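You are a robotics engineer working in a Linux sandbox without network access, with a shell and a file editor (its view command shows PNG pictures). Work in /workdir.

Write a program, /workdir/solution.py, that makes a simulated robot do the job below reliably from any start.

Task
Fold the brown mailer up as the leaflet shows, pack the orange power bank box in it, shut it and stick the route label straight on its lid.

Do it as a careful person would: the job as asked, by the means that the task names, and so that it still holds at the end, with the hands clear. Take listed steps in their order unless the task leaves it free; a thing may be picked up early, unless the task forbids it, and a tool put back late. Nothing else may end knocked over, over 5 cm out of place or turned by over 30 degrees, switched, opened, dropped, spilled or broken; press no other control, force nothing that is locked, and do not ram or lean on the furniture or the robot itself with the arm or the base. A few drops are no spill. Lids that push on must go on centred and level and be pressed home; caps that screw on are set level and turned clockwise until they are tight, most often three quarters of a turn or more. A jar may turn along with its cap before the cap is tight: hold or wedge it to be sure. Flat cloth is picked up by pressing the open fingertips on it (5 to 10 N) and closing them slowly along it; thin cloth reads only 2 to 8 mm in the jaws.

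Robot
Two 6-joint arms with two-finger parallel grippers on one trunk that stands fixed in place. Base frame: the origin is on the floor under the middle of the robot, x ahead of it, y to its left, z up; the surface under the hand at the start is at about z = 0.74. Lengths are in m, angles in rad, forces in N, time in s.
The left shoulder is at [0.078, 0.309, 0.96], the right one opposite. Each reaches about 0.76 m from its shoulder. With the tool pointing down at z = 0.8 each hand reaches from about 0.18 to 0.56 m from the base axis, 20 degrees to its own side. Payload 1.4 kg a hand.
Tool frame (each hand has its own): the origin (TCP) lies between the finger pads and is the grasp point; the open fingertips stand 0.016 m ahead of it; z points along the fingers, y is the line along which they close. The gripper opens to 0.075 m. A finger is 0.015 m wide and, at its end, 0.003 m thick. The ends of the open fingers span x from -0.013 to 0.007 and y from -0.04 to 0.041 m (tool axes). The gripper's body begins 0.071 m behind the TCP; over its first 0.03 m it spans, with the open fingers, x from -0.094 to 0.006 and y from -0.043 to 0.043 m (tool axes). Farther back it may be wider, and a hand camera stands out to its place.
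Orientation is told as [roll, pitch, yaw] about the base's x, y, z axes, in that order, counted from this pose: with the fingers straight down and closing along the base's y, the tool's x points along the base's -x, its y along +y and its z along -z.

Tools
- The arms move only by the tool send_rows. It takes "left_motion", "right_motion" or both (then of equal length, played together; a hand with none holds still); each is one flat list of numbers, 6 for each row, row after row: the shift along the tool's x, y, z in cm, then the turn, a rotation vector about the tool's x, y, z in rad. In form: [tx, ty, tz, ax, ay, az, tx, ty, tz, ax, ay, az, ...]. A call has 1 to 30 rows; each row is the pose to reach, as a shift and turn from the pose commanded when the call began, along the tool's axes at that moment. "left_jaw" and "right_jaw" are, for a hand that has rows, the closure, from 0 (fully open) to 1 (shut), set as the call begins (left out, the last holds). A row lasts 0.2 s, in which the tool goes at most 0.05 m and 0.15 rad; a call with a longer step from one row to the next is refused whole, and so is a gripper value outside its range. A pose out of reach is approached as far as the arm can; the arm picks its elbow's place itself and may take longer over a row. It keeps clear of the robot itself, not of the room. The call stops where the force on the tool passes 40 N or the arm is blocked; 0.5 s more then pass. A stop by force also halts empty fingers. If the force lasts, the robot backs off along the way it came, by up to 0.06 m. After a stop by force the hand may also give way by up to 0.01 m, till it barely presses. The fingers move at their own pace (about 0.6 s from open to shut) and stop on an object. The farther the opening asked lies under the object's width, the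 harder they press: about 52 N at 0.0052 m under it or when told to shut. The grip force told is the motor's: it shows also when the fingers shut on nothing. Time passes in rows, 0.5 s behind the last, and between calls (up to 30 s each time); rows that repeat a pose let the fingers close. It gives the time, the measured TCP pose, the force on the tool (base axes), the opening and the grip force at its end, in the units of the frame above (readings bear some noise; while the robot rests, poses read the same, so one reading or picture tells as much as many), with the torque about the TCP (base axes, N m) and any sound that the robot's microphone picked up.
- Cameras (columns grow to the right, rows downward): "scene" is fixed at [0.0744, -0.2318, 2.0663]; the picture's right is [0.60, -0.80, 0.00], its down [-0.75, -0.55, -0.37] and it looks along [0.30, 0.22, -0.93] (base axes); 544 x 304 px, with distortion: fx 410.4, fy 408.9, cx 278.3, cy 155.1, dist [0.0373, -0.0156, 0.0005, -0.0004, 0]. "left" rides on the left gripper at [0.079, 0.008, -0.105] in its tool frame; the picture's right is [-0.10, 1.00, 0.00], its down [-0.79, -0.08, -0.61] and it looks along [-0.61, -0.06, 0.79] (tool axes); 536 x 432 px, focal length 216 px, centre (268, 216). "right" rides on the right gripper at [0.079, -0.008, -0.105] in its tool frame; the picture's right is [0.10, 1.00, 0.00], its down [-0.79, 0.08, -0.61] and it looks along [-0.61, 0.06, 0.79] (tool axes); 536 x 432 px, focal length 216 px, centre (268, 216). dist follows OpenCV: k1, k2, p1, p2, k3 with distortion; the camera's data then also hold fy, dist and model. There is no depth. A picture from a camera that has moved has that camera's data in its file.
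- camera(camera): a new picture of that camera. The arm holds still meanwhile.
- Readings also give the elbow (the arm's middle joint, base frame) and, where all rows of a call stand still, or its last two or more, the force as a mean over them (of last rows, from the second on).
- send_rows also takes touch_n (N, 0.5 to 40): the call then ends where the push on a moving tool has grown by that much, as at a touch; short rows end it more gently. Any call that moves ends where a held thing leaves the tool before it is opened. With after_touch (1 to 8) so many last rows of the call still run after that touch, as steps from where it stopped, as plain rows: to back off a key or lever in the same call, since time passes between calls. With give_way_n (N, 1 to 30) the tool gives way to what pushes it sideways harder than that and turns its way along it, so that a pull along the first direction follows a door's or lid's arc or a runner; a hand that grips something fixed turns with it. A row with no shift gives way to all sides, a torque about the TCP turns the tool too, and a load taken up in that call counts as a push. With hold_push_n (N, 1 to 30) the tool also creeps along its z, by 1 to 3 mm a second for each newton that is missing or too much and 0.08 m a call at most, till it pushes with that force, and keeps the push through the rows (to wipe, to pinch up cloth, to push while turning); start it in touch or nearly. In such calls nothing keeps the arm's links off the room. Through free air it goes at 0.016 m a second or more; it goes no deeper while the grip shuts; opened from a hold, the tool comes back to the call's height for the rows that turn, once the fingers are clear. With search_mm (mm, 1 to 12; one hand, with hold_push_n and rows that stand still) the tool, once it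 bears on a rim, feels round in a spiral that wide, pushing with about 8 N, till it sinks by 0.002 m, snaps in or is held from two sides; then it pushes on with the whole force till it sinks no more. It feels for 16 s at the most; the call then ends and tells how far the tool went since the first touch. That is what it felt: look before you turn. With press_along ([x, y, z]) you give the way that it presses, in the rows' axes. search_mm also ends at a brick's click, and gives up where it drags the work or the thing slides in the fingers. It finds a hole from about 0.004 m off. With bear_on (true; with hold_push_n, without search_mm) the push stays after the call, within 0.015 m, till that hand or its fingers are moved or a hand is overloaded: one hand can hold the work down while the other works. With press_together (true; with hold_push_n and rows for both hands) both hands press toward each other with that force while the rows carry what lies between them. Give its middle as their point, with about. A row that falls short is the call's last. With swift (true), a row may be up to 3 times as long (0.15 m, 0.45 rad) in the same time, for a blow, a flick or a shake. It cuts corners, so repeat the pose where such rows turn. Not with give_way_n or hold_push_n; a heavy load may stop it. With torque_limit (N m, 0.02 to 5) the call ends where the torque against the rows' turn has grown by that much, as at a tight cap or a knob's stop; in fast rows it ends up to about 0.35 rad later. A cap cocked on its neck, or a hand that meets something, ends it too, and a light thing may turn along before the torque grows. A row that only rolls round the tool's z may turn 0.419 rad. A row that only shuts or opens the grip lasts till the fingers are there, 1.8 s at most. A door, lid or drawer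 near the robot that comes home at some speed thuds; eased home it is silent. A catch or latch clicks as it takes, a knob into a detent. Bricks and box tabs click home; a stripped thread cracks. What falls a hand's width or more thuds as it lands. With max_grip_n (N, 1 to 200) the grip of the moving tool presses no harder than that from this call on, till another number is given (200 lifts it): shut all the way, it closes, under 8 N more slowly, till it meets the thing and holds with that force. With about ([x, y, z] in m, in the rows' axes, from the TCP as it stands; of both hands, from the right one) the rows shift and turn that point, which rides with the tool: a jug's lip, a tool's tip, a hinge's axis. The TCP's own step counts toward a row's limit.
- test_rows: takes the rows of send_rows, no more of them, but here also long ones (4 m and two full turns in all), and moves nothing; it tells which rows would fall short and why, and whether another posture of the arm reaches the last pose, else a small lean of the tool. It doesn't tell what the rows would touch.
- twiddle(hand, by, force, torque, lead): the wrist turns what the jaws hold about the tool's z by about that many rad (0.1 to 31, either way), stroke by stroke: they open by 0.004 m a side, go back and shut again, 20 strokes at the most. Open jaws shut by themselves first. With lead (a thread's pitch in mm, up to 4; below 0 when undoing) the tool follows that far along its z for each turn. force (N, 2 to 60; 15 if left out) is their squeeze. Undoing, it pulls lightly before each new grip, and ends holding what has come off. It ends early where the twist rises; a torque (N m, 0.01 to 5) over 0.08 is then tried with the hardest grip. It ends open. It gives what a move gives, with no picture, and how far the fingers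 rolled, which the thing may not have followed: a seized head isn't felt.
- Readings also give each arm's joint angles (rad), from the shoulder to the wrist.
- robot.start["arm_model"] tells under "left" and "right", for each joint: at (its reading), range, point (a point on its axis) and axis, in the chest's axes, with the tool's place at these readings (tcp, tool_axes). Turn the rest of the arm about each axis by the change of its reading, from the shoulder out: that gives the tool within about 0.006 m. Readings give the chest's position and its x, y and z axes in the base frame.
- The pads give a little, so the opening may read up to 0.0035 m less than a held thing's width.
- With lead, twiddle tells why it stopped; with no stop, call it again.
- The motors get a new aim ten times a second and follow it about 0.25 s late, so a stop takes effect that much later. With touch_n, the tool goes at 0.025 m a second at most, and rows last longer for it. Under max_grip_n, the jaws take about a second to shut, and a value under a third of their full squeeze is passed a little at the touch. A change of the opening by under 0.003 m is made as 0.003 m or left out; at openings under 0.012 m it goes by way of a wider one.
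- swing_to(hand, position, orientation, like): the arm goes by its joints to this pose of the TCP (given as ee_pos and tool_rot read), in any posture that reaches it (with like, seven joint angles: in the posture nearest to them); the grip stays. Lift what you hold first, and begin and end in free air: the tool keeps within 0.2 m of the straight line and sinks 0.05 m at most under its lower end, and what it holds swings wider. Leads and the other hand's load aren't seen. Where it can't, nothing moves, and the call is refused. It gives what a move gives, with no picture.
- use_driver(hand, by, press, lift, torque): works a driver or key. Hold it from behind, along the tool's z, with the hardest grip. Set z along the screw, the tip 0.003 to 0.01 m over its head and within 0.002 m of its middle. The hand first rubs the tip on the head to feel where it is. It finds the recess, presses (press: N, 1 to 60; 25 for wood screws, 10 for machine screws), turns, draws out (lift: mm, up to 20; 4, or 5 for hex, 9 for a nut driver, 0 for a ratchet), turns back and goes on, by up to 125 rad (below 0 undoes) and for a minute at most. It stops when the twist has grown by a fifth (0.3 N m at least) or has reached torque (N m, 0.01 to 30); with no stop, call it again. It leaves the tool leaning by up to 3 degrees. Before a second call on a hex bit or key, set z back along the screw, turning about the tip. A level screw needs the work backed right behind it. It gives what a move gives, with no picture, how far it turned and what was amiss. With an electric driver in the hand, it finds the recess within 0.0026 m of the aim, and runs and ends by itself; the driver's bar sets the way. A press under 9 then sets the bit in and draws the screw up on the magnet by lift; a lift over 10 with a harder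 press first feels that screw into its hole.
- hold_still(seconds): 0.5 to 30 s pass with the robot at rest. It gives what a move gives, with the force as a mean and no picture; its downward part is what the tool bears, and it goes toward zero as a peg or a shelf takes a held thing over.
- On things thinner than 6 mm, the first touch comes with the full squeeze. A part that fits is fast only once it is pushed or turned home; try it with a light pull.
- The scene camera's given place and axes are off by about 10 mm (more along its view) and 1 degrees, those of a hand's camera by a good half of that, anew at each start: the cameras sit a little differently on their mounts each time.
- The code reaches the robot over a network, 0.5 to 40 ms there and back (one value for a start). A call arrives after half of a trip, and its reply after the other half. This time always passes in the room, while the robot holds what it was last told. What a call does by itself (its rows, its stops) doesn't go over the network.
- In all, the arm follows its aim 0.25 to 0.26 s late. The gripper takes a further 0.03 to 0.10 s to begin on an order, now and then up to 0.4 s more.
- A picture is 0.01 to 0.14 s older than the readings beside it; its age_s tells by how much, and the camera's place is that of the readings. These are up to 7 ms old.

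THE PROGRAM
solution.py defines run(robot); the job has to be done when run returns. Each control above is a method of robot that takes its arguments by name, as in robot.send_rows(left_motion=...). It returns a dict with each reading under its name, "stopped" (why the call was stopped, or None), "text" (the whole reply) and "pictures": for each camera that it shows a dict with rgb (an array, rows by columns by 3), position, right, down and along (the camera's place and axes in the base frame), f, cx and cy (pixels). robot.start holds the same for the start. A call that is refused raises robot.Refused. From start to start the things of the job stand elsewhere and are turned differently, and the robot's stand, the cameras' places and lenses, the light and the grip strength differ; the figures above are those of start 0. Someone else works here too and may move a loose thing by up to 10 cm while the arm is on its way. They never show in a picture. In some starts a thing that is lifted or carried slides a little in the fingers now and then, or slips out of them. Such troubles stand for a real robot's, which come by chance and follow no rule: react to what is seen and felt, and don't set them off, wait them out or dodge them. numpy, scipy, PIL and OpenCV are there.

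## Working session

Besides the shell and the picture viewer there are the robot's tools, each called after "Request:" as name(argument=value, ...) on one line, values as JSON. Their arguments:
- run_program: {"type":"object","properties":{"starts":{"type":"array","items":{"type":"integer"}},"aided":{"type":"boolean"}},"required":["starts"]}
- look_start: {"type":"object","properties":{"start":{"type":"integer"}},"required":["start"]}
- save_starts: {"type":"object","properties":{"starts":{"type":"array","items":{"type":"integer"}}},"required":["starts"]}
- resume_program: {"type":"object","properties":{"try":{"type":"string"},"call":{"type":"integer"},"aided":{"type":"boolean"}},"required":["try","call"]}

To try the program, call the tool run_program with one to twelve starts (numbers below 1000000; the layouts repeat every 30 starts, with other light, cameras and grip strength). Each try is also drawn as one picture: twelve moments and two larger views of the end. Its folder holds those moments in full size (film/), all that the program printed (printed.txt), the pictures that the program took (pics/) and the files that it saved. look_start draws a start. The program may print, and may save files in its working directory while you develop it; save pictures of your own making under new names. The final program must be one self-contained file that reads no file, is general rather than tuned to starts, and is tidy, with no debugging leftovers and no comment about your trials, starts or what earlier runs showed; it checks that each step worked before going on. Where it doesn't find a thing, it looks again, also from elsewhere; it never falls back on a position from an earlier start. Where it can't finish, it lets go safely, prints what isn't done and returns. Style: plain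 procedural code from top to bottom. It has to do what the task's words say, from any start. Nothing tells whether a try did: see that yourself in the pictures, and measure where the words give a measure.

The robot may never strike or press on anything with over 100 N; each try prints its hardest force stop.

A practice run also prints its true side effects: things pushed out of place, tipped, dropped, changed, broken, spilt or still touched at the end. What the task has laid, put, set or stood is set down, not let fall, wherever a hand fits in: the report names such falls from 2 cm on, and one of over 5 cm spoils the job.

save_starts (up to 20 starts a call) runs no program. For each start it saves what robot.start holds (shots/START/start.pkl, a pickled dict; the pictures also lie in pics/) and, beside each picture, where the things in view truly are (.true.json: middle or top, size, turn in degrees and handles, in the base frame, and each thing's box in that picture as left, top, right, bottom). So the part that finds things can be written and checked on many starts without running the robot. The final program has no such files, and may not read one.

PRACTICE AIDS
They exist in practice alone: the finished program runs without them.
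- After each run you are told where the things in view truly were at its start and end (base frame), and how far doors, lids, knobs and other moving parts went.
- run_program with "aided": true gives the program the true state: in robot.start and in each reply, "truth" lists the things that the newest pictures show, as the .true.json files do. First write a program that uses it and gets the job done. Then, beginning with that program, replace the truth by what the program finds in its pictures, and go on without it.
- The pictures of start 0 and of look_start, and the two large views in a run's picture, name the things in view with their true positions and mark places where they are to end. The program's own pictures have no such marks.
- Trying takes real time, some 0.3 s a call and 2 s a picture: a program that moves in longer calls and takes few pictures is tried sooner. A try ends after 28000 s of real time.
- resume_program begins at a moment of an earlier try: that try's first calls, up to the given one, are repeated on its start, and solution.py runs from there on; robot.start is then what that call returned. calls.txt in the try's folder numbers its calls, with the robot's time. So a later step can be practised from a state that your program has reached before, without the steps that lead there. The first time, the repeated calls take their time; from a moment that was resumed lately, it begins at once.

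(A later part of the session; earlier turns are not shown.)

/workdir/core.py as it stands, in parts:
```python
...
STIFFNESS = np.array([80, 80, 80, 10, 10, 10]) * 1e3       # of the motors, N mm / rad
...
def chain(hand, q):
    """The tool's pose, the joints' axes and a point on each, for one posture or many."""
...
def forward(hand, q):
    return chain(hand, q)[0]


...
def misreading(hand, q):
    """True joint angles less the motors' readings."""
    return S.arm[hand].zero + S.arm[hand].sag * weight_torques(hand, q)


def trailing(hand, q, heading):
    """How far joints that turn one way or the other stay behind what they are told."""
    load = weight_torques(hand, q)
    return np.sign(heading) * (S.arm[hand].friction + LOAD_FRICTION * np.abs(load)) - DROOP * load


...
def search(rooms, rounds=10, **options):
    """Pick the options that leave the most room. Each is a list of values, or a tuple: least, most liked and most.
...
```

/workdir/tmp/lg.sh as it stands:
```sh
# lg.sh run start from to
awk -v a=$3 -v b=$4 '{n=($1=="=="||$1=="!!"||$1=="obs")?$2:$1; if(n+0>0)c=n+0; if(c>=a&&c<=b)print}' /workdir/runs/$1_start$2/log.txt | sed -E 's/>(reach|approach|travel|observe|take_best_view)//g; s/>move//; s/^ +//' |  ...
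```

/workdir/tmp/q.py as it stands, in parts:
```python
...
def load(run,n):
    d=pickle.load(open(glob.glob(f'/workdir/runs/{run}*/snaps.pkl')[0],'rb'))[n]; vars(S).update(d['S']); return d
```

```bash
cd /workdir; grep '^==\|^!!' runs/093_start5/log.txt | cut -c1-150 | head -60; bash tmp/lg.sh 093 5 135 260 190 | grep -v "back_off\|park" | head -90
```

```text
== 79 park_bank at (262,-48,-88) t=141 cpu=24
== 90 shove_blank at (262,-48,-88) t=167 cpu=24
== 96 shove_blank at (299,-34,-71) t=178 cpu=26
== 102 pinch_front at (324,-24,-62) t=187 cpu=28
!! 109 pinch_front went wrong: the arm fell short of a pose
!! 112 back_off went wrong: the arm fell short of a pose
!! 113 back_off went wrong: the arm fell short of a pose
!! 114 back_off went wrong: the arm fell short of a pose
== 121 pinch_front at (322,-25,-62) t=217 cpu=30
!! 128 pinch_front went wrong: the arm fell short of a pose
!! 131 back_off went wrong: the arm fell short of a pose
!! 132 back_off went wrong: the arm fell short of a pose
!! 133 back_off went wrong: the arm fell short of a pose
== 140 pinch_front at (327,-44,-60) t=246 cpu=31
!! 147 pinch_front went wrong: stopped in row 4 (right hand): the force on the tool passed its limit at 40 N (the readings are from after the stop); t
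== 160 pinch_front at (329,-59,-58) t=275 cpu=32
!! 167 pinch_front went wrong: stopped in row 4 (right hand): the force on the tool passed its limit at 40 N (the readings are from after the stop); t
== 180 pinch_front at (329,-60,-58) t=304 cpu=34
!! 187 pinch_front went wrong: stopped in row 4 (right hand): the force on the tool passed its limit at 40 N (the readings are from after the stop); t
== 200 pinch_front at (329,-59,-58) t=333 cpu=35
== 214 pinch_front at (329,-59,-58) t=358 cpu=36
== 228 pinch_front at (329,-58,-58) t=382 cpu=37
== 242 carry_by_front (390,40,0) at (328,-59,-58) t=406 cpu=39
!! 257 carry_by_front went wrong: the front wall jams between the fingers
== 266 pinch_front at (348,-47,-58) t=441 cpu=41
!! 272 pinch_front went wrong: the arm fell short of a pose
!! 275 back_off went wrong: the arm fell short of a pose
!! 276 back_off went wrong: the arm fell short of a pose
!! 277 back_off went wrong: the arm fell short of a pose
== 284 carry_by_front (390,40,0) at (330,-75,-54) t=464 cpu=42
!! 295 carry_by_front went wrong: stopped in row 1 (right hand): the force on the tool passed its limit at 40 N (the readings are from after the stop)
== 305 pinch_front at (333,-72,-54) t=491 cpu=44
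!! 312 pinch_front went wrong: stopped in row 4 (right hand): the force on the tool passed its limit at 40 N (the readings are from after the stop); t
== 322 carry_by_front (390,40,0) at (333,-72,-54) t=513 cpu=46
!! 329 carry_by_front went wrong: the arm fell short of a pose
!! 332 back_off went wrong: the arm fell short of a pose
!! 333 back_off went wrong: the arm fell short of a pose
!! 334 back_off went wrong: the arm fell short of a pose
== 341 pinch_front at (323,-78,-54) t=536 cpu=48
== 355 carry_by_front (390,40,0) at (323,-78,-54) t=561 cpu=49
!! 373 carry_by_front went wrong: stopped in row 1 (right hand): the force on the tool passed its limit at 40 N (the readings are from after the stop)
== 383 carry_by_front (390,40,0) at (341,-69,-54) t=593 cpu=52
!! 406 carry_by_front went wrong: the arm fell short of a pose
== 416 fold_front at (389,58,-0) t=642 cpu=54
== 432 raise_back at (393,53,0) t=678 cpu=56
== 459 fold_back at (394,36,-1) t=729 cpu=59
== 488 fold_back at (395,24,1) t=772 cpu=61
!! 520 Not done: the front and back walls are not up
obs 137 slr err(-0,-1,-1) fr0/-0
== 140 pinch_front at (327,-44,-60) t=246 cpu=31
plan 26 along=28 side=-1 lean=0
141 fold_walls:2546>pinch_front>land r(13,-75,32)e(-3,-2,-3)g75/0 
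obs 143 sr err(-3,1,-0) fr0/-0
144 fold_walls:2546>pinch_front>land r(24,-83,7)e(-7,-3,-2)g75/0 
145 fold_walls:2546>pinch_front>land>settle r(24,-77,8)e(-1,0,-1)g75/0 
146 fold_walls:2546>pinch_front>land>settle r(24,-76,9)e(-0,1,-0)g75/0 
147 fold_walls:2546>pinch_front>land r(22,-73,5)e(1,4,4)g75/0 L4:11  stopped in row 4 (right hand): the force on the tool passed its limit at 40 N (the readings are from after the stop); th
!! 147 pinch_front went wrong: stopped in row 4 (right hand): the force on the tool passed its limit at 40 N (the readings are from after the stop); the commanded pose is now the measured on
153 fold_walls:2546>take_stock l(-90,10,59)e(-4,-3,-0)g75/0 
154 fold_walls:2546>take_stock>command_anew 
obs 157 slr err(1,-1,-0) fr0/-0
== 160 pinch_front at (329,-59,-58) t=275 cpu=32
plan 26 along=28 side=-1 lean=0
161 fold_walls:2546>pinch_front>land r(29,-83,33)e(-4,-3,-1)g75/0 
obs 163 sr err(0,0,-0) fr0/-0
164 fold_walls:2546>pinch_front>land r(27,-83,8)e(-5,-3,-1)g75/0 
165 fold_walls:2546>pinch_front>land>settle r(28,-75,9)e(2,1,0)g75/0 
166 fold_walls:2546>pinch_front>land>settle r(27,-75,10)e(2,2,1)g75/0 
167 fold_walls:2546>pinch_front>land r(26,-76,5)e(0,2,4)g75/0 L4:10  stopped in row 4 (right hand): the force on the tool passed its limit at 40 N (the readings are from after the stop); th
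!! 167 pinch_front went wrong: stopped in row 4 (right hand): the force on the tool passed its limit at 40 N (the readings are from after the stop); the commanded pose is now the measured on
173 fold_walls:2546>take_stock l(-92,10,63)e(-5,2,4)g75/0 
174 fold_walls:2546>take_stock>command_anew 
obs 177 slr err(1,-1,-0) fr0/-0
== 180 pinch_front at (329,-60,-58) t=304 cpu=34
plan 26 along=28 side=-1 lean=0
181 fold_walls:2546>pinch_front>land r(29,-82,32)e(-3,-2,-3)g75/0 
obs 183 sr err(0,0,-0) fr0/-0
184 fold_walls:2546>pinch_front>land r(28,-83,6)e(-5,-3,-3)g75/0 
185 fold_walls:2546>pinch_front>land>settle r(27,-76,8)e(1,2,-1)g75/0 
186 fold_walls:2546>pinch_front>land>settle r(26,-74,9)e(2,4,0)g75/0 
187 fold_walls:2546>pinch_front>land r(25,-75,5)e(-0,4,4)g75/0 L4:10  stopped in row 4 (right hand): the force on the tool passed its limit at 40 N (the readings are from after the stop); th
!! 187 pinch_front went wrong: stopped in row 4 (right hand): the force on the tool passed its limit at 40 N (the readings are from after the stop); the commanded pose is now the measured on
193 fold_walls:2546>take_stock l(-91,6,57)e(-8,-0,-2)g75/0 
194 fold_walls:2546>take_stock>command_anew 
obs 197 slr err(1,-1,-0) fr0/-0
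== 200 pinch_front at (329,-59,-58) t=333 cpu=35
plan 26 along=28 side=-1 lean=0
201 fold_walls:2546>pinch_front>land r(29,-83,33)e(-4,-2,-2)g75/0 
obs 203 sr err(0,0,-0) fr0/-0
204 fold_walls:2546>pinch_front>land r(28,-83,6)e(-5,-3,-3)g75/0 
205 fold_walls:2546>pinch_front>land>settle r(28,-77,7)e(0,-1,-2)g75/0 
206 fold_walls:2546>pinch_front>land>settle r(28,-75,8)e(2,1,-1)g75/0 
207 fold_walls:2546>pinch_front>land r(25,-80,1)e(-4,1,-0)g75/0 L4:10 
208 fold_walls:2546>pinch_front r(25,-77,2)e(-2,1,-0)g65/16 
209 fold_walls:2546>pinch_front r(26,-71,19)e(-2,0,-1)g63/4 L3:14 fr=37
210 fold_walls:2546>pinch_front>wait 
211 fold_walls:2546>pinch_front r(27,-70,78)e(3,3,1)g75/0 fr=17
212 fold_walls:2546>pinch_front r(70,-131,129)e(-2,0,-1)g75/0 
obs 214 sr err(0,1,-0) fr17/16
== 214 pinch_front at (329,-59,-58) t=358 cpu=36
plan 26 along=28 side=-1 lean=0
215 fold_walls:2546>pinch_front>land r(28,-78,45)e(-1,-1,-1)g75/0 
obs 217 sr err(-0,1,-0) fr17/17
218 fold_walls:2546>pinch_front>land r(28,-82,8)e(-5,-4,-3)g75/0 
219 fold_walls:2546>pinch_front>land>settle r(29,-75,9)e(2,-1,-1)g75/0 
220 fold_walls:2546>pinch_front>land>settle r(28,-77,9)e(-0,-1,-2)g75/0 
221 fold_walls:2546>pinch_front>land r(25,-82,3)e(-6,-1,0)g75/0 L4:10 
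222 fold_walls:2546>pinch_front r(26,-76,3)e(-1,2,0)g63/5 
223 fold_walls:2546>pinch_front r(28,-71,20)e(-1,-1,-1)g62/0 L3:16 fr=46
224 fold_walls:2546>pinch_front>wait 
225 fold_walls:2546>pinch_front r(28,-70,77)e(4,2,-1)g75/0 fr=23
226 fold_walls:2546>pinch_front r(28,-92,72)e(-3,-1,-1)g75/0 
obs 228 sr err(-0,1,-0) fr23/22
== 228 pinch_front at (329,-58,-58) t=382 cpu=37
plan 26 along=28 side=-1 lean=0
229 fold_walls:2546>pinch_front>land r(27,-80,49)e(-3,-2,-1)g75/0 
obs 231 sr err(0,1,-0) fr23/24
232 fold_walls:2546>pinch_front>land r(27,-83,9)e(-6,-3,-2)g75/0 
233 fold_walls:2546>pinch_front>land>settle r(27,-76,12)e(0,1,1)g75/0 
234 fold_walls:2546>pinch_front>land>settle r(27,-77,12)e(-1,0,2)g75/0 
235 fold_walls:2546>pinch_front>land r(25,-82,3)e(-7,-1,0)g75/0 L4:10 
236 fold_walls:2546>pinch_front r(25,-75,3)e(-1,2,0)g62/0 
237 fold_walls:2546>pinch_front r(26,-71,20)e(-2,-0,-1)g62/0 L3:16 fr=44
238 fold_walls:2546>pinch_front>wait 
239 fold_walls:2546>pinch_front r(28,-69,78)e(5,3,0)g74/0 fr=23
240 fold_walls:2546>pinch_front r(-1,-71,70)e(-1,-3,1)g74/0 
obs 242 sr err(-0,-0,-0) fr23/24
== 242 carry_by_front (390,40,0) at (328,-59,-58) t=406 cpu=39
243 fold_walls:2546>carry_by_front>gather>land r(27,-80,51)e(-2,-1,-0)g74/0 
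obs 245 sr err(0,0,-0) fr23/24
246 fold_walls:2546>carry_by_front>gather>land r(28,-84,10)e(-5,-4,-0)g74/0 
247 fold_walls:2546>carry_by_front>gather>land>settle r(29,-76,9)e(2,-0,-1)g74/0 
248 fold_walls:2546>carry_by_front>gather>land>settle r(30,-75,11)e(3,-0,1)g74/0 
249 fold_walls:2546>carry_by_front>gather>land r(26,-81,3)e(-4,-0,0)g74/0 
250 fold_walls:2546>carry_by_front>gather r(29,-80,3)e(-5,-4,0)g74/0 
251 fold_walls:2546>carry_by_front>gather>set_jaws r(28,-75,2)e(-0,-1,-1)g62/4 
252 fold_walls:2546>carry_by_front>gather r(28,-75,3)e(-1,-1,-0)g62/4 
253 fold_walls:2546>carry_by_front>gather>set_jaws r(30,-76,3)e(-0,-3,-0)g56/8 
```

```bash
cd /workdir; bash tmp/lg.sh 093 21 196 222 230 | grep -v "back_off\|park"; bash tmp/lg.sh 093 21 405 421 200;  bash tmp/lg.sh 093 21 462 475 200; grep -h -o "L[0-5]:[12][0-9]" runs/089*/log.txt runs/093_start12/log.txt | sort | uniq -c | sort -k2 | awk '{printf "%s(%s) ",$2,$1}'
```

```text
196 fold_walls:2546>fold_front>let_go l(-32,-51,39)e(1,-2,2)g3/25 box(-1,2,1) tilt2
197 fold_walls:2546>fold_front>let_go>set_jaws l(-32,-53,40)e(0,-3,2)g30/0 fr=83
198 fold_walls:2546>fold_front>let_go l(-34,-57,88)e(2,-4,0)g30/0 
199 fold_walls:2546>fold_front l(2,-45,117)e(0,1,1)g30/0 
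obs 201 sl err(-2,1,0) 
== 201 raise_back at (363,161,11) t=353 cpu=47
plan 25 along=28 side=-1 lean=28
plan 20 side=1 lean_out=-21 lean=-27
202 fold_walls:2546>raise_back l(26,299,56)e(0,1,-1)g0/39 
203 fold_walls:2546>raise_back>seize r(21,-56,76)e(-6,4,-2)g45/0 
obs 206 slr err(-2,0,0) 
207 fold_walls:2546>raise_back>seize r(23,-56,36)e(-3,-1,-1)g45/0 
208 fold_walls:2546>raise_back>seize>grasp>set_jaws r(25,-56,35)e(-1,1,-2)g3/26 
209 fold_walls:2546>raise_back>seize>grasp>wait 
210 fold_walls:2546>raise_back r(25,-81,16)e(1,-2,-2)g3/26 fr=49 box(2,-6,-1) tilt21
211 fold_walls:2546>raise_back l(28,119,35)e(-4,3,-4)g0/39 L3:11 fr=62 ba=-11 li=-15 tu=-9 box(3,-25,5) tilt35
212 fold_walls:2546>raise_back r(26,-58,33)e(20,-14,-0)g4/27 fr=96 ba=-6 li=-10 box(6,-1,1) tilt29
213 fold_walls:2546>raise_back>set_jaws r(11,-45,26)e(5,-9,-7)g75/0 fr=82 ba=0 li=-1 tu=-1 box(2,-5,1) tilt21
214 fold_walls:2546>raise_back r(21,-15,14)e(12,14,9)g75/0 L3:21 fr=91 ba=33 li=2 box(6,11,2) stopped in row 16 (right hand): the arm was blocked; the commanded pose is now the measured one
!! 214 raise_back went wrong: stopped in row 16 (right hand): the arm was blocked; the commanded pose is now the measured one
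221 fold_walls:2546>take_stock r(-46,43,85)e(-0,-5,-4)g75/0 fr=82 tilt10
222 fold_walls:2546>take_stock>command_anew tilt10
405 fold_sides:2551>roll_side l(-124,-8,90)e(-6,-2,-2)g0/39 ou-=66 to-=7 in-=6
406 fold_sides:2551>roll_side l(-106,-8,60)e(-5,-1,-3)g40/0 fe-=89 ou-=87 to-=5 in-=3
407 fold_sides:2551>roll_side l(-69,-1,44)e(3,-3,-0)g40/0 ou-=90 to-=100 in-=18
408 fold_sides:2551>roll_side l(-72,-1,29)e(3,-4,-0)g32/1 in-=46
409 fold_sides:2551>roll_side>drive l(-73,-2,20)e(2,-3,1)g32/1 in-=52
410 fold_sides:2551>roll_side>drive l(-73,-0,18)e(3,-3,-1)g32/0 
411 fold_sides:2551>roll_side>wait in-=54
412 fold_sides:2551>roll_side l(-82,1,20)e(2,-1,-0)g17/11 to-=77 in-=93
413 fold_sides:2551>roll_side>wait to-=73 in-=100
414 fold_sides:2551>roll_side>seat_tab l(-83,1,20)e(2,-1,-2)g14/6 
415 fold_sides:2551>roll_side>seat_tab>set_jaws l(-84,1,20)e(1,-1,-2)g14/6 
416 fold_sides:2551>roll_side>seat_tab>wait 
417 fold_sides:2551>roll_side>seat_tab l(-80,0,19)e(3,-5,4)g15/7 
418 fold_sides:2551>roll_side>seat_tab>wait 
419 fold_sides:2551>roll_side>seat_tab l(-79,-3,9)e(1,-7,-5)g12/16 to-=69 in-=108 stopped in row 2 (left hand): the force on the tool passed its limit at 40 N (the readings are from after the stop); t
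!! 419 roll_side went wrong: stopped in row 2 (left hand): the force on the tool passed its limit at 40 N (the readings are from after the stop); the commanded pose is now the measured one
420 fold_sides:2551>with_both_hands>back_off l(-85,-6,6)e(1,2,1)g9/29 to-=73
421 fold_sides:2551>with_both_hands>back_off>set_jaws l(-94,-7,6)e(-4,10,2)g29/0 to-=77 in-=103
462 fold_sides:2551>roll_side>seat_tab>set_jaws l(-51,5,57)e(24,-31,35)g0/0 be-=110 ou-=75 to-=47 in-=72
463 fold_sides:2551>roll_side>seat_tab>wait be-=108
464 fold_sides:2551>roll_side>seat_tab l(-44,5,48)e(26,-37,33)g0/0 L3:13 ou-=78 to-=24 in-=98
465 fold_sides:2551>roll_side>seat_tab>wait be-=106 to-=22 in-=101
466 fold_sides:2551>roll_side>seat_tab l(-43,5,45)e(27,-38,30)g0/0 L3:16 ou-=80 to-=18 in-=106
467 fold_sides:2551>roll_side>seat_tab>wait be-=103 to-=16 in-=109
468 fold_sides:2551>roll_side>seat_tab l(-43,7,46)e(29,-37,31)g0/0 to-=21 in-=105
469 fold_sides:2551>roll_side>seat_tab>set_jaws l(-36,7,48)e(32,-44,32)g14/0 be-=100 to-=25 in-=101
470 fold_sides:2551>roll_side>seat_tab l(-36,6,47)e(30,-43,25)g14/0 L3:14 be-=99 to-=29 in-=97
471 fold_sides:2551>roll_side>seat_tab>set_jaws l(-43,5,45)e(27,-37,24)g0/3 L3:11 be-=97 to-=33 in-=92
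472 fold_sides:2551>roll_side>seat_tab>wait be-=95
473 fold_sides:2551>roll_side>seat_tab l(-51,0,20)e(16,-31,5)g0/3 L3:15 be-=89 ou-=88 to-=60 in-=95 box(-3,-1,1) stopped in row 4 (left hand): the force on the tool passed its limit at 40 N (the readi
!! 473 roll_side went wrong: stopped in row 4 (left hand): the force on the tool passed its limit at 40 N (the readings are from after the stop); the commanded pose is now the measured one
474 fold_sides:2551>with_both_hands>back_off l(-56,-2,17)e(1,-0,1)g0/3 
475 fold_sides:2551>with_both_hands>back_off>set_jaws l(-56,-2,17)e(1,-0,1)g0/4 
L0:18(1) L0:20(1) L0:24(1) L1:10(16) L1:11(14) L1:12(12) L1:13(4) L1:14(6) L1:15(3) L3:10(7) L3:11(5) L3:12(8) L3:13(2) L3:14(5) L3:15(3) L3:16(2) L3:17(2) L3:18(3) L3:19(3) L3:20(2) L3:21(1) L4:10(5) L4:11(5) L4:12(2) L4:13(2) L4:14(3) L4:15(1) L4:19(1) L4:23(1) L5:11(1) L5:20(1) L5:21(2) L5:27(1) L5:28(4) 
```

```bash
cd /workdir; bash tmp/lg.sh 093 5 432 490 200; bash tmp/lg.sh 089 7 203 222 200
```

```text
obs 432 sl err(-0,0,0) 
== 432 raise_back at (393,53,0) t=678 cpu=56
plan 25 along=-28 side=-1 lean=0
plan 23 side=1 lean_out=-21 lean=-6
433 fold_walls:2546>raise_back l(-33,297,55)e(-4,-0,-1)g0/40 
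434 fold_walls:2546>raise_back>seize r(-31,-56,80)e(-3,5,1)g45/0 
obs 437 slr err(-0,-1,-0) 
438 fold_walls:2546>raise_back>seize r(-31,-61,36)e(-3,-3,-1)g45/0 
439 fold_walls:2546>raise_back>seize>grasp>set_jaws r(-31,-55,33)e(-3,-1,-4)g3/27 box(0,-4,-1)
440 fold_walls:2546>raise_back>seize>grasp>wait 
441 fold_walls:2546>raise_back r(-31,-78,16)e(-2,-2,-2)g3/27 fr=48 box(2,-6,0) tilt21
442 fold_walls:2546>raise_back l(-34,106,40)e(-1,7,0)g0/40 fr=50 ou-=2 box(1,-4,0) tilt23
443 fold_walls:2546>raise_back r(-32,-59,32)e(-2,-6,-1)g3/27 fr=87 tu=-2 box(0,-3,0) tilt23
444 fold_walls:2546>raise_back>set_jaws r(-31,-47,30)e(-3,-3,-3)g75/0 fr=83 box(-3,-9,0) tilt22
445 fold_walls:2546>raise_back r(-27,-22,4)e(2,9,-1)g75/0 L4:12 ba=34 li=2 box(1,9,0)
obs 448 slr err(-1,2,0) 
449 fold_walls:2546>raise_back>drive l(-33,85,26)e(-4,5,-14)g0/41 ba=42 li=0
450 fold_walls:2546>raise_back>drive l(-27,62,51)e(2,-4,4)g0/40 ba=82
451 fold_walls:2546>raise_back>drive l(-32,53,54)e(-2,-0,5)g0/40 ba=90 li=-4
452 fold_walls:2546>raise_back>drive l(-20,50,46)e(9,5,-1)g0/40 ba=94 li=-10
453 fold_walls:2546>raise_back>wait 
454 fold_walls:2546>raise_back l(-26,185,40)e(4,2,1)g0/40 ba=50 li=-1
455 fold_walls:2546>raise_back r(-28,-29,92)e(1,2,2)g75/0 
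456 fold_walls:2546>raise_back r(-7,50,117)e(-2,-0,-2)g75/0 
obs 459 slr err(-0,-0,0) 
== 459 fold_back at (394,36,-1) t=729 cpu=59
plan 25 along=-28 side=-1 lean=0
plan 23 side=1 lean_out=-18 lean=-4
460 fold_walls:2546>fold_back l(-27,182,41)e(2,0,1)g0/40 
461 fold_walls:2546>fold_back r(-31,-34,85)e(-3,-0,-1)g0/36 
obs 464 slr err(-1,-0,0) 
465 fold_walls:2546>fold_back r(-37,0,36)e(-8,21,31)g0/36 L4:25 fr=99
466 fold_walls:2546>fold_back l(-34,71,47)e(-5,-0,3)g0/40 fr=102 ba=64 tilt3
467 fold_walls:2546>fold_back>drive l(-32,59,51)e(-3,-2,3)g0/40 fr=106 ba=74 tilt7
468 fold_walls:2546>fold_back>drive l(-30,51,48)e(-2,0,-1)g0/40 fr=116 ba=72 tilt16
469 fold_walls:2546>fold_back>drive l(-28,44,43)e(1,-0,-3)g0/40 fr=128 ba=53 ou+=2 fe-=-3 box(0,-7,0) tilt28
470 fold_walls:2546>fold_back>drive l(-29,37,36)e(0,4,-6)g0/40 ba=51 fe+=-3 tilt28
471 fold_walls:2546>fold_back>drive l(-33,29,25)e(-4,4,-9)g0/40 fr=131 tilt30
472 fold_walls:2546>fold_back>drive l(-32,31,18)e(-3,12,-8)g0/40 tilt30
473 fold_walls:2546>fold_back>drive l(-32,31,12)e(-3,16,-7)g0/40 ba=58 tilt30
474 fold_walls:2546>fold_back>wait tilt31
475 fold_walls:2546>fold_back>drive l(-34,32,9)e(-4,16,-10)g0/40 L3:12 tilt31
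476 fold_walls:2546>fold_back>wait tilt31
477 fold_walls:2546>fold_back>drive l(-34,32,10)e(-5,16,-10)g0/40 L3:12 tilt31
478 fold_walls:2546>fold_back>wait tilt31
479 fold_walls:2546>fold_back>drive l(-33,32,11)e(-3,15,-9)g0/40 tilt31
480 fold_walls:2546>fold_back>wait tilt31
481 fold_walls:2546>fold_back>drive l(-32,32,11)e(-3,15,-9)g0/40 tilt31
482 fold_walls:2546>fold_back>wait box(0,-3,1) tilt30
483 fold_walls:2546>fold_back l(-24,110,83)e(6,0,-1)g0/40 fr=104 ba=52 box(0,8,0) tilt4
484 fold_walls:2546>fold_back r(-28,-17,87)e(3,4,0)g0/37 fr=80 ba=53 box(2,-10,1)
485 fold_walls:2546>fold_back r(-15,27,86)e(-0,0,-0)g0/36 
obs 488 slr err(-1,1,-0) li-1/-4 be-1/-3
== 488 fold_back at (395,24,1) t=772 cpu=61
plan 25 along=-28 side=-1 lean=0
plan 23 side=1 lean_out=-13 lean=-1
489 fold_walls:2546>fold_back l(-27,184,39)e(1,2,-0)g0/40 ba=50
490 fold_walls:2546>fold_back r(-28,-33,86)e(0,-0,-0)g0/36 ou+=1
obs 204 slr err(-1,1,-0) 
== 204 fold_back at (424,74,-2) t=368 cpu=32
plan 25 along=-28 side=-1 lean=0
plan 22 side=1 lean_out=-35 lean=-19
205 fold_walls:2517>fold_back l(-31,182,39)e(-2,-1,-1)g0/42 
206 fold_walls:2517>fold_back r(-29,-34,86)e(0,-2,-1)g0/41 
obs 209 slr err(-1,1,-0) 
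210 fold_walls:2517>fold_back r(-25,-18,8)e(5,2,3)g0/40 L4:14 fr=59 ba=47
211 fold_walls:2517>fold_back l(-32,73,45)e(-3,1,1)g0/42 ba=70
212 fold_walls:2517>fold_back>drive l(-31,62,50)e(-2,1,2)g0/42 ba=83
213 fold_walls:2517>fold_back>drive l(-30,50,50)e(-0,-0,1)g0/42 ba=96
214 fold_walls:2517>fold_back>drive l(-29,37,46)e(-0,-1,-0)g0/43 ba=112
215 fold_walls:2517>fold_back>drive l(-29,30,40)e(1,3,-2)g0/42 ba=123 li=-3
216 fold_walls:2517>fold_back>drive l(-29,23,36)e(0,5,2)g0/43 ba=132 li=-14 tu=-4
217 fold_walls:2517>fold_back>drive l(-30,17,30)e(-0,5,4)g0/42 ba=140 li=-25 be+=-9 be-=-9
218 fold_walls:2517>fold_back>drive l(-31,13,25)e(-1,4,5)g0/42 ba=148 li=-34 be+=-30 be-=-30
219 fold_walls:2517>fold_back>wait ba=154 li=-42 tu=-1 be+=-55 be-=-55
220 fold_walls:2517>fold_back>drive l(-30,10,18)e(-0,0,-2)g0/42 ba=159 li=-49 be+=-68 be-=-68
221 fold_walls:2517>fold_back>wait be+=-73 be-=-73
222 fold_walls:2517>fold_back>drive l(-29,11,17)e(0,1,-2)g0/43 li=-51 be+=-75 be-=-75
```

```bash
cd /workdir; cat > tmp/gat.py <<'E'
import sys,pickle,re,glob; sys.path.insert(0,'/workdir')
from core import *
for d in sorted(sum((glob.glob(f'runs/{r}_*') for r in sys.argv[1:]),[])):
    sn=pickle.load(open(d+'/snaps.pkl','rb'))
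    if not sn: continue
    vars(S).update(sn[max(sn)]['S']); M={m['n']:m for m in pickle.load(open(d+'/moves.pkl','rb'))}
    out=[]
    for part in open(d+'/log.txt').read().split('\n== ')[1:]:
        if '>gather' not in part: continue
        ns=[int(l.split()[0]) for l in part.split('\n') if re.search(r'>land>move [lr]\(',l)]
        if not ns: continue
        m=M[ns[0]]; T=forward(m['hand'],m['aim']+misreading(m['hand'],m['aim']))
        bad=re.findall(r'went wrong: (.*)',part)
        out.append('%.0f(%d)%s'%(np.degrees(np.arcsin(T[2,0])),ns[0],':'+bad[0][-40:][:30] if bad else ''))
    print(d[5:],*out)
E
python tmp/gat.py 076 089 093 | cut -c1-250; bash tmp/lg.sh 093 12 165 215 170 | grep -A22 "gather>land" | head -40; grep -n "def blocks_of" -A8 src/a_geometry.py
```

```text
076_start1 0(133) 0(160)
076_start23 0(103)
076_start4 -14(155)
089_start10 -0(137):e commanded pose is now the me -0(164)
089_start2 0(135):e commanded pose is now the me 0(169) 0(200)
089_start22 0(148)
089_start7 -0(135)
093_start12 -14(184):the right hand got no proper g -14(217)
093_start15
093_start20 -0(145) 0(174)
093_start21 14(136) 0(163)
093_start5 0(246):the front wall jams between th 0(288):e commanded pose is now the me -14(326):the arm fell short of a pose 0(359):e commanded pose is now the me 0(387):the arm fell short of a pose
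093_start9 0(133)
181 fold_walls:2546>carry_by_front>gather>land r(-29,-76,51)e(-0,-0,-2)g75/0 
obs 183 sr err(-0,0,-0) fr27/27
184 fold_walls:2546>carry_by_front>gather>land r(-31,-75,10)e(-2,-2,-0)g75/0 
185 fold_walls:2546>carry_by_front>gather>land>settle r(-29,-78,6)e(1,-1,-4)g75/0 
186 fold_walls:2546>carry_by_front>gather>land>settle r(-31,-76,7)e(-1,-2,-4)g75/0 
187 fold_walls:2546>carry_by_front>gather>land r(-29,-76,5)e(-0,-0,2)g75/0 L1:11 
188 fold_walls:2546>carry_by_front>gather r(-29,-76,5)e(3,-1,2)g74/0 
189 fold_walls:2546>carry_by_front>gather>set_jaws r(-30,-74,4)e(-3,-1,1)g60/0 box(-1,6,0)
190 fold_walls:2546>carry_by_front>gather r(-30,-74,4)e(-2,-1,1)g61/0 
191 fold_walls:2546>carry_by_front>gather>set_jaws r(-28,-76,4)e(-3,-0,1)g55/0 box(-1,3,-1)
192 fold_walls:2546>carry_by_front>gather r(-28,-76,4)e(-2,-0,1)g55/0 
193 fold_walls:2546>carry_by_front>gather>set_jaws r(-29,-78,5)e(-0,-0,2)g49/8 fr=29
194 fold_walls:2546>carry_by_front>gather r(-28,-79,6)e(4,-1,3)g49/7 
195 fold_walls:2546>carry_by_front>gather>set_jaws r(-29,-81,11)e(-6,-0,8)g38/3 fr=33 box(0,13,0)
196 fold_walls:2546>carry_by_front>gather r(-28,-81,13)e(4,-1,10)g38/3 
197 fold_walls:2546>carry_by_front>gather>set_jaws r(-26,-79,26)e(-1,1,23)g20/10 fr=52
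198 fold_walls:2546>carry_by_front>gather r(-31,-77,24)e(4,-2,19)g20/9 
199 fold_walls:2546>carry_by_front>gather>grasp>set_jaws r(-30,-73,29)e(4,0,24)g15/13 fr=62 box(3,-3,1)
200 fold_walls:2546>carry_by_front>gather>grasp>wait fr=73 box(1,-4,0)
!! 200 carry_by_front went wrong: the right hand got no proper grip
201 fold_walls:2546>with_both_hands>back_off l(446,341,234)e(-3,-3,0)g75/0 fr=89 box(5,-19,-1)
202 fold_walls:2546>with_both_hands>back_off>set_jaws l(446,341,235)e(-4,-4,1)g75/0 
203 fold_walls:2546>with_both_hands>back_off r(-31,-52,35)e(7,5,31)g3/23 
204 fold_walls:2546>with_both_hands>back_off>set_jaws r(-26,-84,37)e(19,8,33)g23/0 fr=47 box(2,20,-1)
205 fold_walls:2546>with_both_hands>back_off r(-36,-85,63)e(3,2,3)g23/0 box(-6,14,-3)
206 fold_walls:2546>take_stock l(245,-47,109)e(5,174,26)g75/0 L5:38 
207 fold_walls:2546>take_stock l(75,-86,82)e(-1,-1,-1)g75/0 
obs 210 slr err(-1,-0,0) 
--
214 fold_walls:2546>carry_by_front>gather>land r(-25,-77,66)e(0,3,2)g75/0 
199:def blocks_of(m, *kinds):
200-    """Thin blocks, each a pose and half sizes, for all panels or those of some kinds."""
201-    return [(m.poses[name] @ MIDDLE[name], HALF[name]) for name in NAMES if not kinds or name.rstrip('+-') in kinds]
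202-
203-
204-def corners_of(m):
205-    return np.vstack([apply(m.poses[name], OUTLINE[name]) for name in NAMES])
206-
207-
```

```bash
cd /workdir; cat > tmp/fr.py <<'E'
import sys,pickle,re,glob; sys.path.insert(0,'/workdir')
from core import *
np.set_printoptions(precision=2,suppress=True,linewidth=200)
SG=np.array(list(itertools.product((-1,1),repeat=6)))
rows=[]
for d in sorted(sum((glob.glob(f'runs/{r}_*') for r in sys.argv[1:]),[])):
    sn=pickle.load(open(d+'/snaps.pkl','rb'))
    if not sn: continue
    vars(S).update(sn[max(sn)]['S'])
    for m in pickle.load(open(d+'/moves.pkl','rb')):
        h=m['hand']; q=m['read']
        st=bool(m['stop'] and '40 N' in m['stop'] and f'({h} hand)' in m['stop'])
        if np.linalg.norm(m['push'])<9 and not st: continue
        T,axes,pts=chain(h,q); J=np.c_[np.cross(axes,T[:3,3]-pts),axes]; A=np.linalg.inv(J)[:3]
        fr=(trailing(h,q,1)-trailing(h,q,-1))/2*STIFFNESS
        F0=np.linalg.norm((SG*fr)@A.T,axis=1).max(); F1=np.linalg.norm((SG*fr)@A.T+m['push'],axis=1).max()
        F=np.linalg.norm(A@((m['aim']+m['lead']-q)*STIFFNESS))
        rows.append((d[5:],m['n'],m['where'].split('>',1)[1][:34],st,F0,F1,F,q[2],np.linalg.norm(m['push'])))
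for r in rows:
    if r[3]: print('STOP %s %d %s %s fr%.0f all%.0f lag%.0f elbow%.2f push%.0f'%r)
g={}
for r in rows:
    if not r[3]: g.setdefault((r[0],r[2].split('>')[0]),[]).append(r[4:])
for k,v in g.items():
    v=np.array(v); print(*k,len(v),'fr%.0f all%.0f lag%.0f elbow%.2f push%.0f'%tuple(v.max(0)))
E
python tmp/fr.py 089 093 | cut -c1-150
```

```text
STOP 089_start10 150 carry_by_front>gather>set_jaws True fr23 all30 lag26 elbow1.17 push12
STOP 089_start2 141 carry_by_front>gather>set_jaws True fr17 all24 lag22 elbow1.58 push12
STOP 089_start22 300 nudge_back>reach>travel True fr45 all45 lag86 elbow0.81 push0
STOP 093_start21 419 roll_side>seat_tab>move True fr13 all24 lag17 elbow2.10 push16
STOP 093_start21 473 roll_side>seat_tab>move True fr13 all19 lag13 elbow2.14 push10
STOP 093_start5 147 pinch_front>land>move True fr14 all27 lag27 elbow2.39 push17
STOP 093_start5 167 pinch_front>land>move True fr14 all27 lag27 elbow2.39 push17
STOP 093_start5 187 pinch_front>land>move True fr14 all27 lag28 elbow2.40 push17
STOP 093_start5 295 carry_by_front>gather>set_jaws True fr14 all24 lag25 elbow2.33 push12
STOP 093_start5 312 pinch_front>land>move True fr14 all27 lag26 elbow2.33 push17
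STOP 093_start5 373 carry_by_front>gather>set_jaws True fr15 all24 lag23 elbow2.30 push12
089_start10 pinch_front 9 fr26 all33 lag40 elbow1.75 push17
089_start10 carry_by_front 21 fr27 all33 lag42 elbow1.34 push12
089_start10 raise_back 1 fr26 all32 lag20 elbow1.06 push16
089_start10 fold_back 1 fr17 all24 lag16 elbow1.57 push12
089_start10 roll_side 7 fr23 all29 lag26 elbow2.20 push16
089_start2 pinch_front 12 fr22 all30 lag33 elbow1.60 push17
089_start2 carry_by_front 26 fr25 all30 lag29 elbow1.59 push12
089_start2 raise_back 1 fr26 all32 lag21 elbow1.09 push16
089_start2 fold_back 1 fr20 all26 lag18 elbow1.40 push12
089_start2 roll_side 7 fr22 all29 lag23 elbow2.22 push16
089_start22 pinch_front 12 fr23 all31 lag29 elbow1.51 push17
089_start22 carry_by_front 11 fr20 all26 lag22 elbow1.50 push12
089_start22 raise_back 1 fr27 all33 lag25 elbow1.08 push16
089_start22 fold_back 1 fr18 all24 lag17 elbow1.57 push12
089_start22 roll_side 6 fr16 all26 lag27 elbow2.16 push16
089_start7 pinch_front 9 fr30 all36 lag26 elbow1.24 push17
089_start7 carry_by_front 12 fr25 all32 lag26 elbow1.33 push12
089_start7 raise_back 1 fr28 all34 lag20 elbow1.06 push16
089_start7 fold_back 1 fr19 all25 lag17 elbow1.52 push12
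089_start7 roll_side 3 fr17 all26 lag27 elbow2.25 push16
093_start12 pinch_front 15 fr31 all37 lag31 elbow1.89 push17
093_start12 carry_by_front 22 fr37 all40 lag29 elbow1.30 push12
093_start12 raise_back 1 fr30 all35 lag22 elbow1.07 push16
093_start12 fold_back 2 fr23 all28 lag22 elbow1.52 push12
093_start12 roll_side 12 fr25 all32 lag22 elbow2.29 push16
093_start12 press_side 1 fr29 all32 lag18 elbow1.11 push12
093_start15 pinch_front 60 fr41 all45 lag42 elbow1.84 push17
093_start20 pinch_front 9 fr22 all29 lag23 elbow2.02 push17
093_start20 carry_by_front 22 fr27 all30 lag31 elbow1.27 push12
093_start20 raise_back 1 fr23 all30 lag20 elbow1.31 push16
093_start20 fold_back 1 fr19 all25 lag16 elbow1.59 push12
093_start20 roll_side 2 fr13 all26 lag22 elbow2.43 push16
093_start21 pinch_front 9 fr13 all26 lag24 elbow2.40 push17
093_start21 carry_by_front 22 fr18 all24 lag25 elbow2.24 push12
093_start21 raise_back 2 fr30 all35 lag21 elbow1.53 push16
093_start21 fold_back 1 fr13 all22 lag18 elbow2.26 push12
093_start21 roll_side 9 fr13 all25 lag30 elbow2.15 push16
093_start5 pinch_front 15 fr19 all29 lag28 elbow2.40 push17
093_start5 carry_by_front 36 fr15 all25 lag26 elbow2.40 push12
093_start5 raise_back 1 fr26 all32 lag21 elbow1.29 push16
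093_start5 fold_back 2 fr18 all25 lag26 elbow1.86 push12
093_start9 pinch_front 9 fr14 all25 lag28 elbow2.32 push17
093_start9 carry_by_front 12 fr11 all22 lag23 elbow2.29 push12
093_start9 raise_back 1 fr18 all26 lag20 elbow1.51 push16
093_start9 fold_back 1 fr18 all24 lag16 elbow1.54 push12
093_start9 roll_side 2 fr12 all25 lag24 elbow2.48 push16
```

```bash
cd /workdir; grep '^==\|^!!' runs/093_start21/log.txt | cut -c1-130 | sed -n 8,60p; bash tmp/lg.sh 093 21 420 461 170
```

```text
== 201 raise_back at (363,161,11) t=353 cpu=47
!! 214 raise_back went wrong: stopped in row 16 (right hand): the arm was blocked; the commanded pose is now the measured one
== 228 carry_by_front (350,60,-30) at (369,147,15) t=410 cpu=50
!! 233 carry_by_front went wrong: the mailer was moved
== 240 carry_by_front (350,-20,-30) at (369,165,8) t=425 cpu=55
== 253 raise_back at (354,-22,-29) t=451 cpu=57
== 280 fold_back at (351,-33,-30) t=500 cpu=60
== 309 carry_by_front (410,40,-85) at (350,-34,-30) t=544 cpu=63
== 324 fold_ear front ear- at (402,41,-66) t=569 cpu=66
== 347 fold_ear back ear- at (406,43,-66) t=610 cpu=69
== 363 nudge_back at (405,44,-66) t=641 cpu=71
== 370 roll_side - at (404,43,-65) t=654 cpu=71
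!! 372 roll_side went wrong: the arm fell short of a pose
!! 373 back_off went wrong: the arm fell short of a pose
!! 375 back_off went wrong: the arm fell short of a pose
!! 376 back_off went wrong: the arm fell short of a pose
== 387 roll_side - at (414,50,-64) t=678 cpu=73
!! 419 roll_side went wrong: stopped in row 2 (left hand): the force on the tool passed its limit at 40 N (the readings are from a
== 434 roll_side - at (419,43,-64) t=752 cpu=76
!! 473 roll_side went wrong: stopped in row 4 (left hand): the force on the tool passed its limit at 40 N (the readings are from a
== 488 roll_side - at (419,42,-64) t=836 cpu=79
== 549 roll_side - at (420,48,-62) t=924 cpu=82
!! 550 roll_side went wrong: the arm fell short of a pose
!! 551 back_off went wrong: the arm fell short of a pose
!! 555 back_off went wrong: the arm fell short of a pose
!! 556 back_off went wrong: the arm fell short of a pose
== 563 roll_side - at (422,49,-62) t=945 cpu=83
!! 572 roll_side went wrong: the arm fell short of a pose
!! 573 back_off went wrong: the arm fell short of a pose
!! 577 back_off went wrong: the arm fell short of a pose
!! 578 back_off went wrong: the arm fell short of a pose
== 586 roll_side - at (421,50,-62) t=986 cpu=84
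!! 595 roll_side went wrong: the arm fell short of a pose
!! 596 back_off went wrong: the arm fell short of a pose
!! 600 back_off went wrong: the arm fell short of a pose
!! 601 back_off went wrong: the arm fell short of a pose
== 609 roll_side - at (424,53,-62) t=1027 cpu=87
!! 618 roll_side went wrong: the arm fell short of a pose
!! 619 back_off went wrong: the arm fell short of a pose
!! 623 back_off went wrong: the arm fell short of a pose
!! 624 back_off went wrong: the arm fell short of a pose
== 632 nudge_back at (423,53,-62) t=1066 cpu=89
== 647 roll_side - at (418,54,-61) t=1092 cpu=90
!! 649 roll_side went wrong: the arm fell short of a pose
!! 650 back_off went wrong: the arm fell short of a pose
!! 654 back_off went wrong: the arm fell short of a pose
!! 655 back_off went wrong: the arm fell short of a pose
== 662 roll_side - at (422,54,-61) t=1114 cpu=91
!! 671 roll_side went wrong: the arm fell short of a pose
!! 672 back_off went wrong: the arm fell short of a pose
!! 676 back_off went wrong: the arm fell short of a pose
!! 677 back_off went wrong: the arm fell short of a pose
== 685 roll_side - at (424,57,-61) t=1156 cpu=93
420 fold_sides:2551>with_both_hands>back_off l(-85,-6,6)e(1,2,1)g9/29 to-=73
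421 fold_sides:2551>with_both_hands>back_off>set_jaws l(-94,-7,6)e(-4,10,2)g29/0 to-=77 in-=103
422 fold_sides:2551>with_both_hands>back_off l(-84,-26,56)e(1,1,-1)g29/0 in-=101
423 fold_sides:2551>with_both_hands>back_off r(47,-53,37)e(-1,2,1)g3/26 
424 fold_sides:2551>with_both_hands>back_off>set_jaws r(48,-52,36)e(0,0,1)g23/0 
425 fold_sides:2551>with_both_hands>back_off r(69,-50,87)e(2,2,0)g23/0 
426 fold_sides:2551>take_stock l(-155,-9,86)e(-4,-0,-2)g29/0 
427 fold_sides:2551>take_stock>command_anew 
obs 430 slr err(-1,-2,-0) fe-90/85 to-78/4 in-101/1
431 fold_sides:2551>with_both_hands>park l(-508,3,233)e(1,1,-1)g29/0 
432 fold_sides:2551>with_both_hands>park r(397,-406,228)e(30,8,-6)g23/0 
433 fold_sides:2551>with_both_hands>park r(392,-436,235)e(1,-1,1)g23/0 
434 fold_sides:2551>with_both_hands>park>command_anew 
== 434 roll_side - at (419,43,-64) t=752 cpu=76
435 fold_sides:2551>roll_side>hold>seize r(92,-60,90)e(14,-42,10)g45/0 
436 fold_sides:2551>roll_side>hold>seize r(48,-54,78)e(-1,1,-1)g45/0 
obs 438 sr err(-3,-3,-1) fr89/94 fe-90/85 to-78/4 in-101/1
439 fold_sides:2551>roll_side>hold>seize r(46,-56,37)e(-3,-2,-0)g45/0 
440 fold_sides:2551>roll_side>hold>seize>grasp>set_jaws r(46,-51,35)e(-1,1,-2)g3/26 fr=92 to-=67 in-=69 box(-1,-0,-2)
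441 fold_sides:2551>roll_side>hold>seize>grasp>wait in-=66
442 fold_sides:2551>roll_side>hold r(45,-52,34)e(-2,-1,-3)g3/24 in-=60 box(2,-4,1)
plan 10 rise=40 lean_out=-0 lean=34
443 fold_sides:2551>roll_side l(-240,-3,36)e(-4,1,-1)g0/39 ou-=52 to-=57
444 fold_sides:2551>roll_side l(-233,-2,6)e(-3,0,0)g0/39 
445 fold_sides:2551>roll_side>settle l(-232,1,5)e(1,0,-1)g0/39 
446 fold_sides:2551>roll_side r(46,-58,65)e(-4,-6,-3)g3/24 fr=63 ba=87 box(3,-6,0) tilt15
447 fold_sides:2551>roll_side l(-200,-1,3)e(-4,-1,-0)g0/39 box(0,3,0) tilt15
448 fold_sides:2551>roll_side r(46,-52,36)e(5,3,-2)g3/24 fr=88 be+=-34 box(-5,10,1)
obs 451 slr err(-1,-1,-0) be+-34/-38 fe-89/85 ou-51/93 to-56/3 in-59/1
452 fold_sides:2551>roll_side l(-121,-2,94)e(-1,-3,2)g0/39 
453 fold_sides:2551>roll_side l(-98,-10,78)e(-3,-11,14)g40/0 ou-=65 to-=78 in-=35 box(3,1,-1)
454 fold_sides:2551>roll_side l(-46,1,67)e(16,-24,22)g40/0 fe-=93 be-=97 ou-=67 to-=48 in-=70
455 fold_sides:2551>roll_side l(-49,2,65)e(18,-25,35)g32/0 fe-=90 be-=103 ou-=69 to-=42 in-=76
456 fold_sides:2551>roll_side>drive l(-41,3,63)e(21,-32,43)g32/0 L1:10 ba=92 be-=123 ou-=77 to-=38 in-=80
457 fold_sides:2551>roll_side>drive l(-41,3,61)e(21,-32,42)g32/0 L1:11 
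458 fold_sides:2551>roll_side>wait be-=117 in-=82
459 fold_sides:2551>roll_side l(-47,4,58)e(24,-33,37)g14/0 
460 fold_sides:2551>roll_side>wait be-=115
461 fold_sides:2551>roll_side>seat_tab l(-48,4,57)e(24,-34,36)g15/0 
```

```bash
cd /workdir; sed -n 125,207p src/a_geometry.py; grep -n "^def " src/d_vision.py; sed -n '/^def mailer_spread/,$p' src/d_vision.py
```

```text
CARD = 3.0


def both_sides(half):
    return half + [(-x, y) for x, y in reversed(half) if x]


def list_panels():
    """Each panel: its parent, a point on its crease, the way it points when flat, its outline."""
    panels = {
        'base': (None, (0, 0), (0, 1), both_sides([(88.2, -51.5), (88.2, 51.5)])),
        'front': ('base', (0, -51.5), (0, -1),
                  both_sides([(0, -100.5), (7.5, -103.5), (11, -111.2), (85, -111.2), (85, -51.5)])),
        'back': ('base', (0, 51.5), (0, 1), both_sides([(85, 51.5), (85, 110.5)])),
        'lid': ('back', (0, 110.5), (0, 1), both_sides([(76.8, 110.5), (76.8, 210.2)])),
        'tuck': ('lid', (0, 210.2), (0, 1),
                 both_sides([(72.3, 210.2), (72.3, 243), (69.5, 253), (61.5, 261), (50, 264.3)])),
    }
    ear = [(85, 54.8), (128, 54.8), (132.3, 59), (132.3, 93.5), (107.5, 108), (85, 108.8)]
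    for mark, s in (('+', 1), ('-', -1)):
        for name, parent, crease, outline in (
                ('front ear', 'front', (85, -81.8), [(x, -y) for x, y in reversed(ear)]),
                ('back ear', 'back', (85, 81.8), ear),
                ('outer', 'base', (88.2, 0), [(88.2, -53.3), (147.2, -53.3), (147.2, 53.3), (88.2, 53.3)]),
                ('top', 'outer' + mark, (147.2, 0), [(147.2, -49.3), (154, -49.3), (154, 49.3), (147.2, 49.3)]),
                ('inner', 'top' + mark, (154, 0), [(154, -49), (210.8, -46.3), (210.8, -10), (213.8, -8),
                                                   (213.8, 8), (210.8, 10), (210.8, 46.3), (154, 49)]),
                ('wing', 'lid', (76.8, 171), [(76.8, 112.5), (85, 114.5), (94.5, 118.8), (103, 124.8), (112, 134),
                                              (120, 145), (126.7, 156), (126.7, 186.5), (76.8, 204.2)])):
            panels[name + mark] = (parent, (s * crease[0], crease[1]), (s, 0), [(s * x, y) for x, y in outline[::s]])
    return panels


PANELS = list_panels()
NAMES = list(PANELS)
CREASE = {name: np.array([*panel[1], CARD / 2]) for name, panel in PANELS.items()}
OUTWARD = {name: np.array([*panel[2], 0.0]) for name, panel in PANELS.items()}
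CREASE_FRAME = {name: pose(CREASE[name], np.array([out, np.cross(Z, out), Z]).T) for name, out in OUTWARD.items()}
OUTLINE = {name: np.array([(x, y, CARD / 2) for x, y in panel[3]]) for name, panel in PANELS.items()}
MIDDLE = {name: pose((points.min(0) + points.max(0)) / 2) for name, points in OUTLINE.items()}
HALF = {name: (np.ptp(points, axis=0) + CARD * Z) / 2 for name, points in OUTLINE.items()}
FLAT = {name: 0.0 for name in NAMES[1:]}
SIGN = {'+': 1, '-': -1}
OPPOSITE = {'+': '-', '-': '+'}


def mailer(box, folds):
    """The mailer at a pose with its creases at some angles, and each panel's way from the flat blank to its place."""
    poses = {'base': box}
    for name in NAMES[1:]:
        poses[name] = poses[PANELS[name][0]] @ hinge(name, folds[name])
    return SimpleNamespace(box=box, folds=folds, poses=poses)


@functools.lru_cache(2000)
def hinge(name, degrees):
    R = turn(np.cross(OUTWARD[name], Z), degrees)
    return pose(CREASE[name] - R @ CREASE[name], R)


def folded(m, folds):
    return mailer(m.box, {**m.folds, **folds})


def moved(m, box):
    return mailer(box, m.folds)


def crease_frame(m, name):
    """At a panel's crease: x along the panel when flat, y along the crease, z the way it folds."""
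    return m.poses[PANELS[name][0]] @ CREASE_FRAME[name]


def blocks_of(m, *kinds):
    """Thin blocks, each a pose and half sizes, for all panels or those of some kinds."""
    return [(m.poses[name] @ MIDDLE[name], HALF[name]) for name in NAMES if not kinds or name.rstrip('+-') in kinds]


def corners_of(m):
    return np.vstack([apply(m.poses[name], OUTLINE[name]) for name in NAMES])


3:def lens_pose(picture):
8:def view_of(picture, camera, T):
15:def look(camera):
27:def project(view, points):
40:def pixel_size(view, frame):
44:def sample(image, pixels):
52:def blurred(image, pixels):
56:def is_card(rgb):
61:def is_table(rgb):
66:def orangeness(rgb):
70:def whiteness(rgb):
74:def search_outline(view, frame, outline, inside, outside, stages):
96:def block_outline(view, T, half, count=60):
110:def list_edges():
124:def draw_blank():
132:def list_carriers():
145:def first_hits(poses, eye, points):
157:def visible_edges(view, m, chosen=slice(None)):
180:def measure_edges(view, edges, reach):
202:def edge_rates(view, edges, m):
214:def spreads(mm, degrees):
218:def varied(m, x):
223:def fit_mailer(views, m, spread, camera_spreads, reaches, begin=0):
253:def search_mailer(view, m, stages):
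263:def silhouette(view, m, scale=1):
275:def shrunk(mask, pixels):
279:def cover(view, m):
284:def misfit(view, m):
291:def edge_support(view, m, index):
299:def mailer_spread(shift, turn_by, folds, slack=0.3):
304:def track_mailer(views, m, spread):
def mailer_spread(shift, turn_by, folds, slack=0.3):
    """How far the mailer, lying on the table, and its creases may be from what is expected."""
    return np.r_[spreads([shift, shift, 0.3], [0.2, 0.2, turn_by]), [folds.get(name, slack) for name in NAMES[1:]]]


def track_mailer(views, m, spread):
    """Find the mailer near where it is expected: first roughly, a number at a time, then by its edges."""
    for view in views:
        evidence = shrunk(is_card(view.rgb), 1).astype(np.float32) - shrunk(is_table(view.rgb), 1)
        view.evidence = cv2.resize(evidence, np.array(evidence.shape[::-1]) // 2, interpolation=cv2.INTER_AREA)
        view.evidence *= (2 * min(pixel_size(view, m.box), 2.5)) ** 2
        view.shade = np.log(blurred(view.rgb[..., 0], 0.7) + 12)

    def scan(x, i, reach, count, close_views=()):
        def merit(x):
            now = varied(m, x)
            return (sum(cover(view, now) for view in views) - 60 * ((x / spread) ** 2).sum()
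                    + sum(edge_support(view, now, i - 5) for view in close_views))
        return max((x + t * np.diag(spread)[i] for t in np.linspace(-reach, reach, count)), key=merit)

    x, loose = np.zeros(len(spread)), np.flatnonzero(spread > np.r_[spreads(2, 1), [4] * len(FLAT)])
    cameras = [spreads(1, 0.04) if view.camera == 'scene' else spreads(1.3, 0.3) for view in views]
    for reach, count in ((2.5, 11), (1.5, 9), (1, 9), (0.4, 5)):
        for i in loose:
            x = scan(x, i, reach, count)
    x = fit_mailer(views, m, spread, cameras, (12, 9, 6, 5), x).changes
    for i in loose[loose > 5]:
        x = scan(x, i, 3, 25, [view for view in views if view.camera != 'scene'])
    return fit_mailer(views, m, spread, cameras, (4, 4, 3), x)
```

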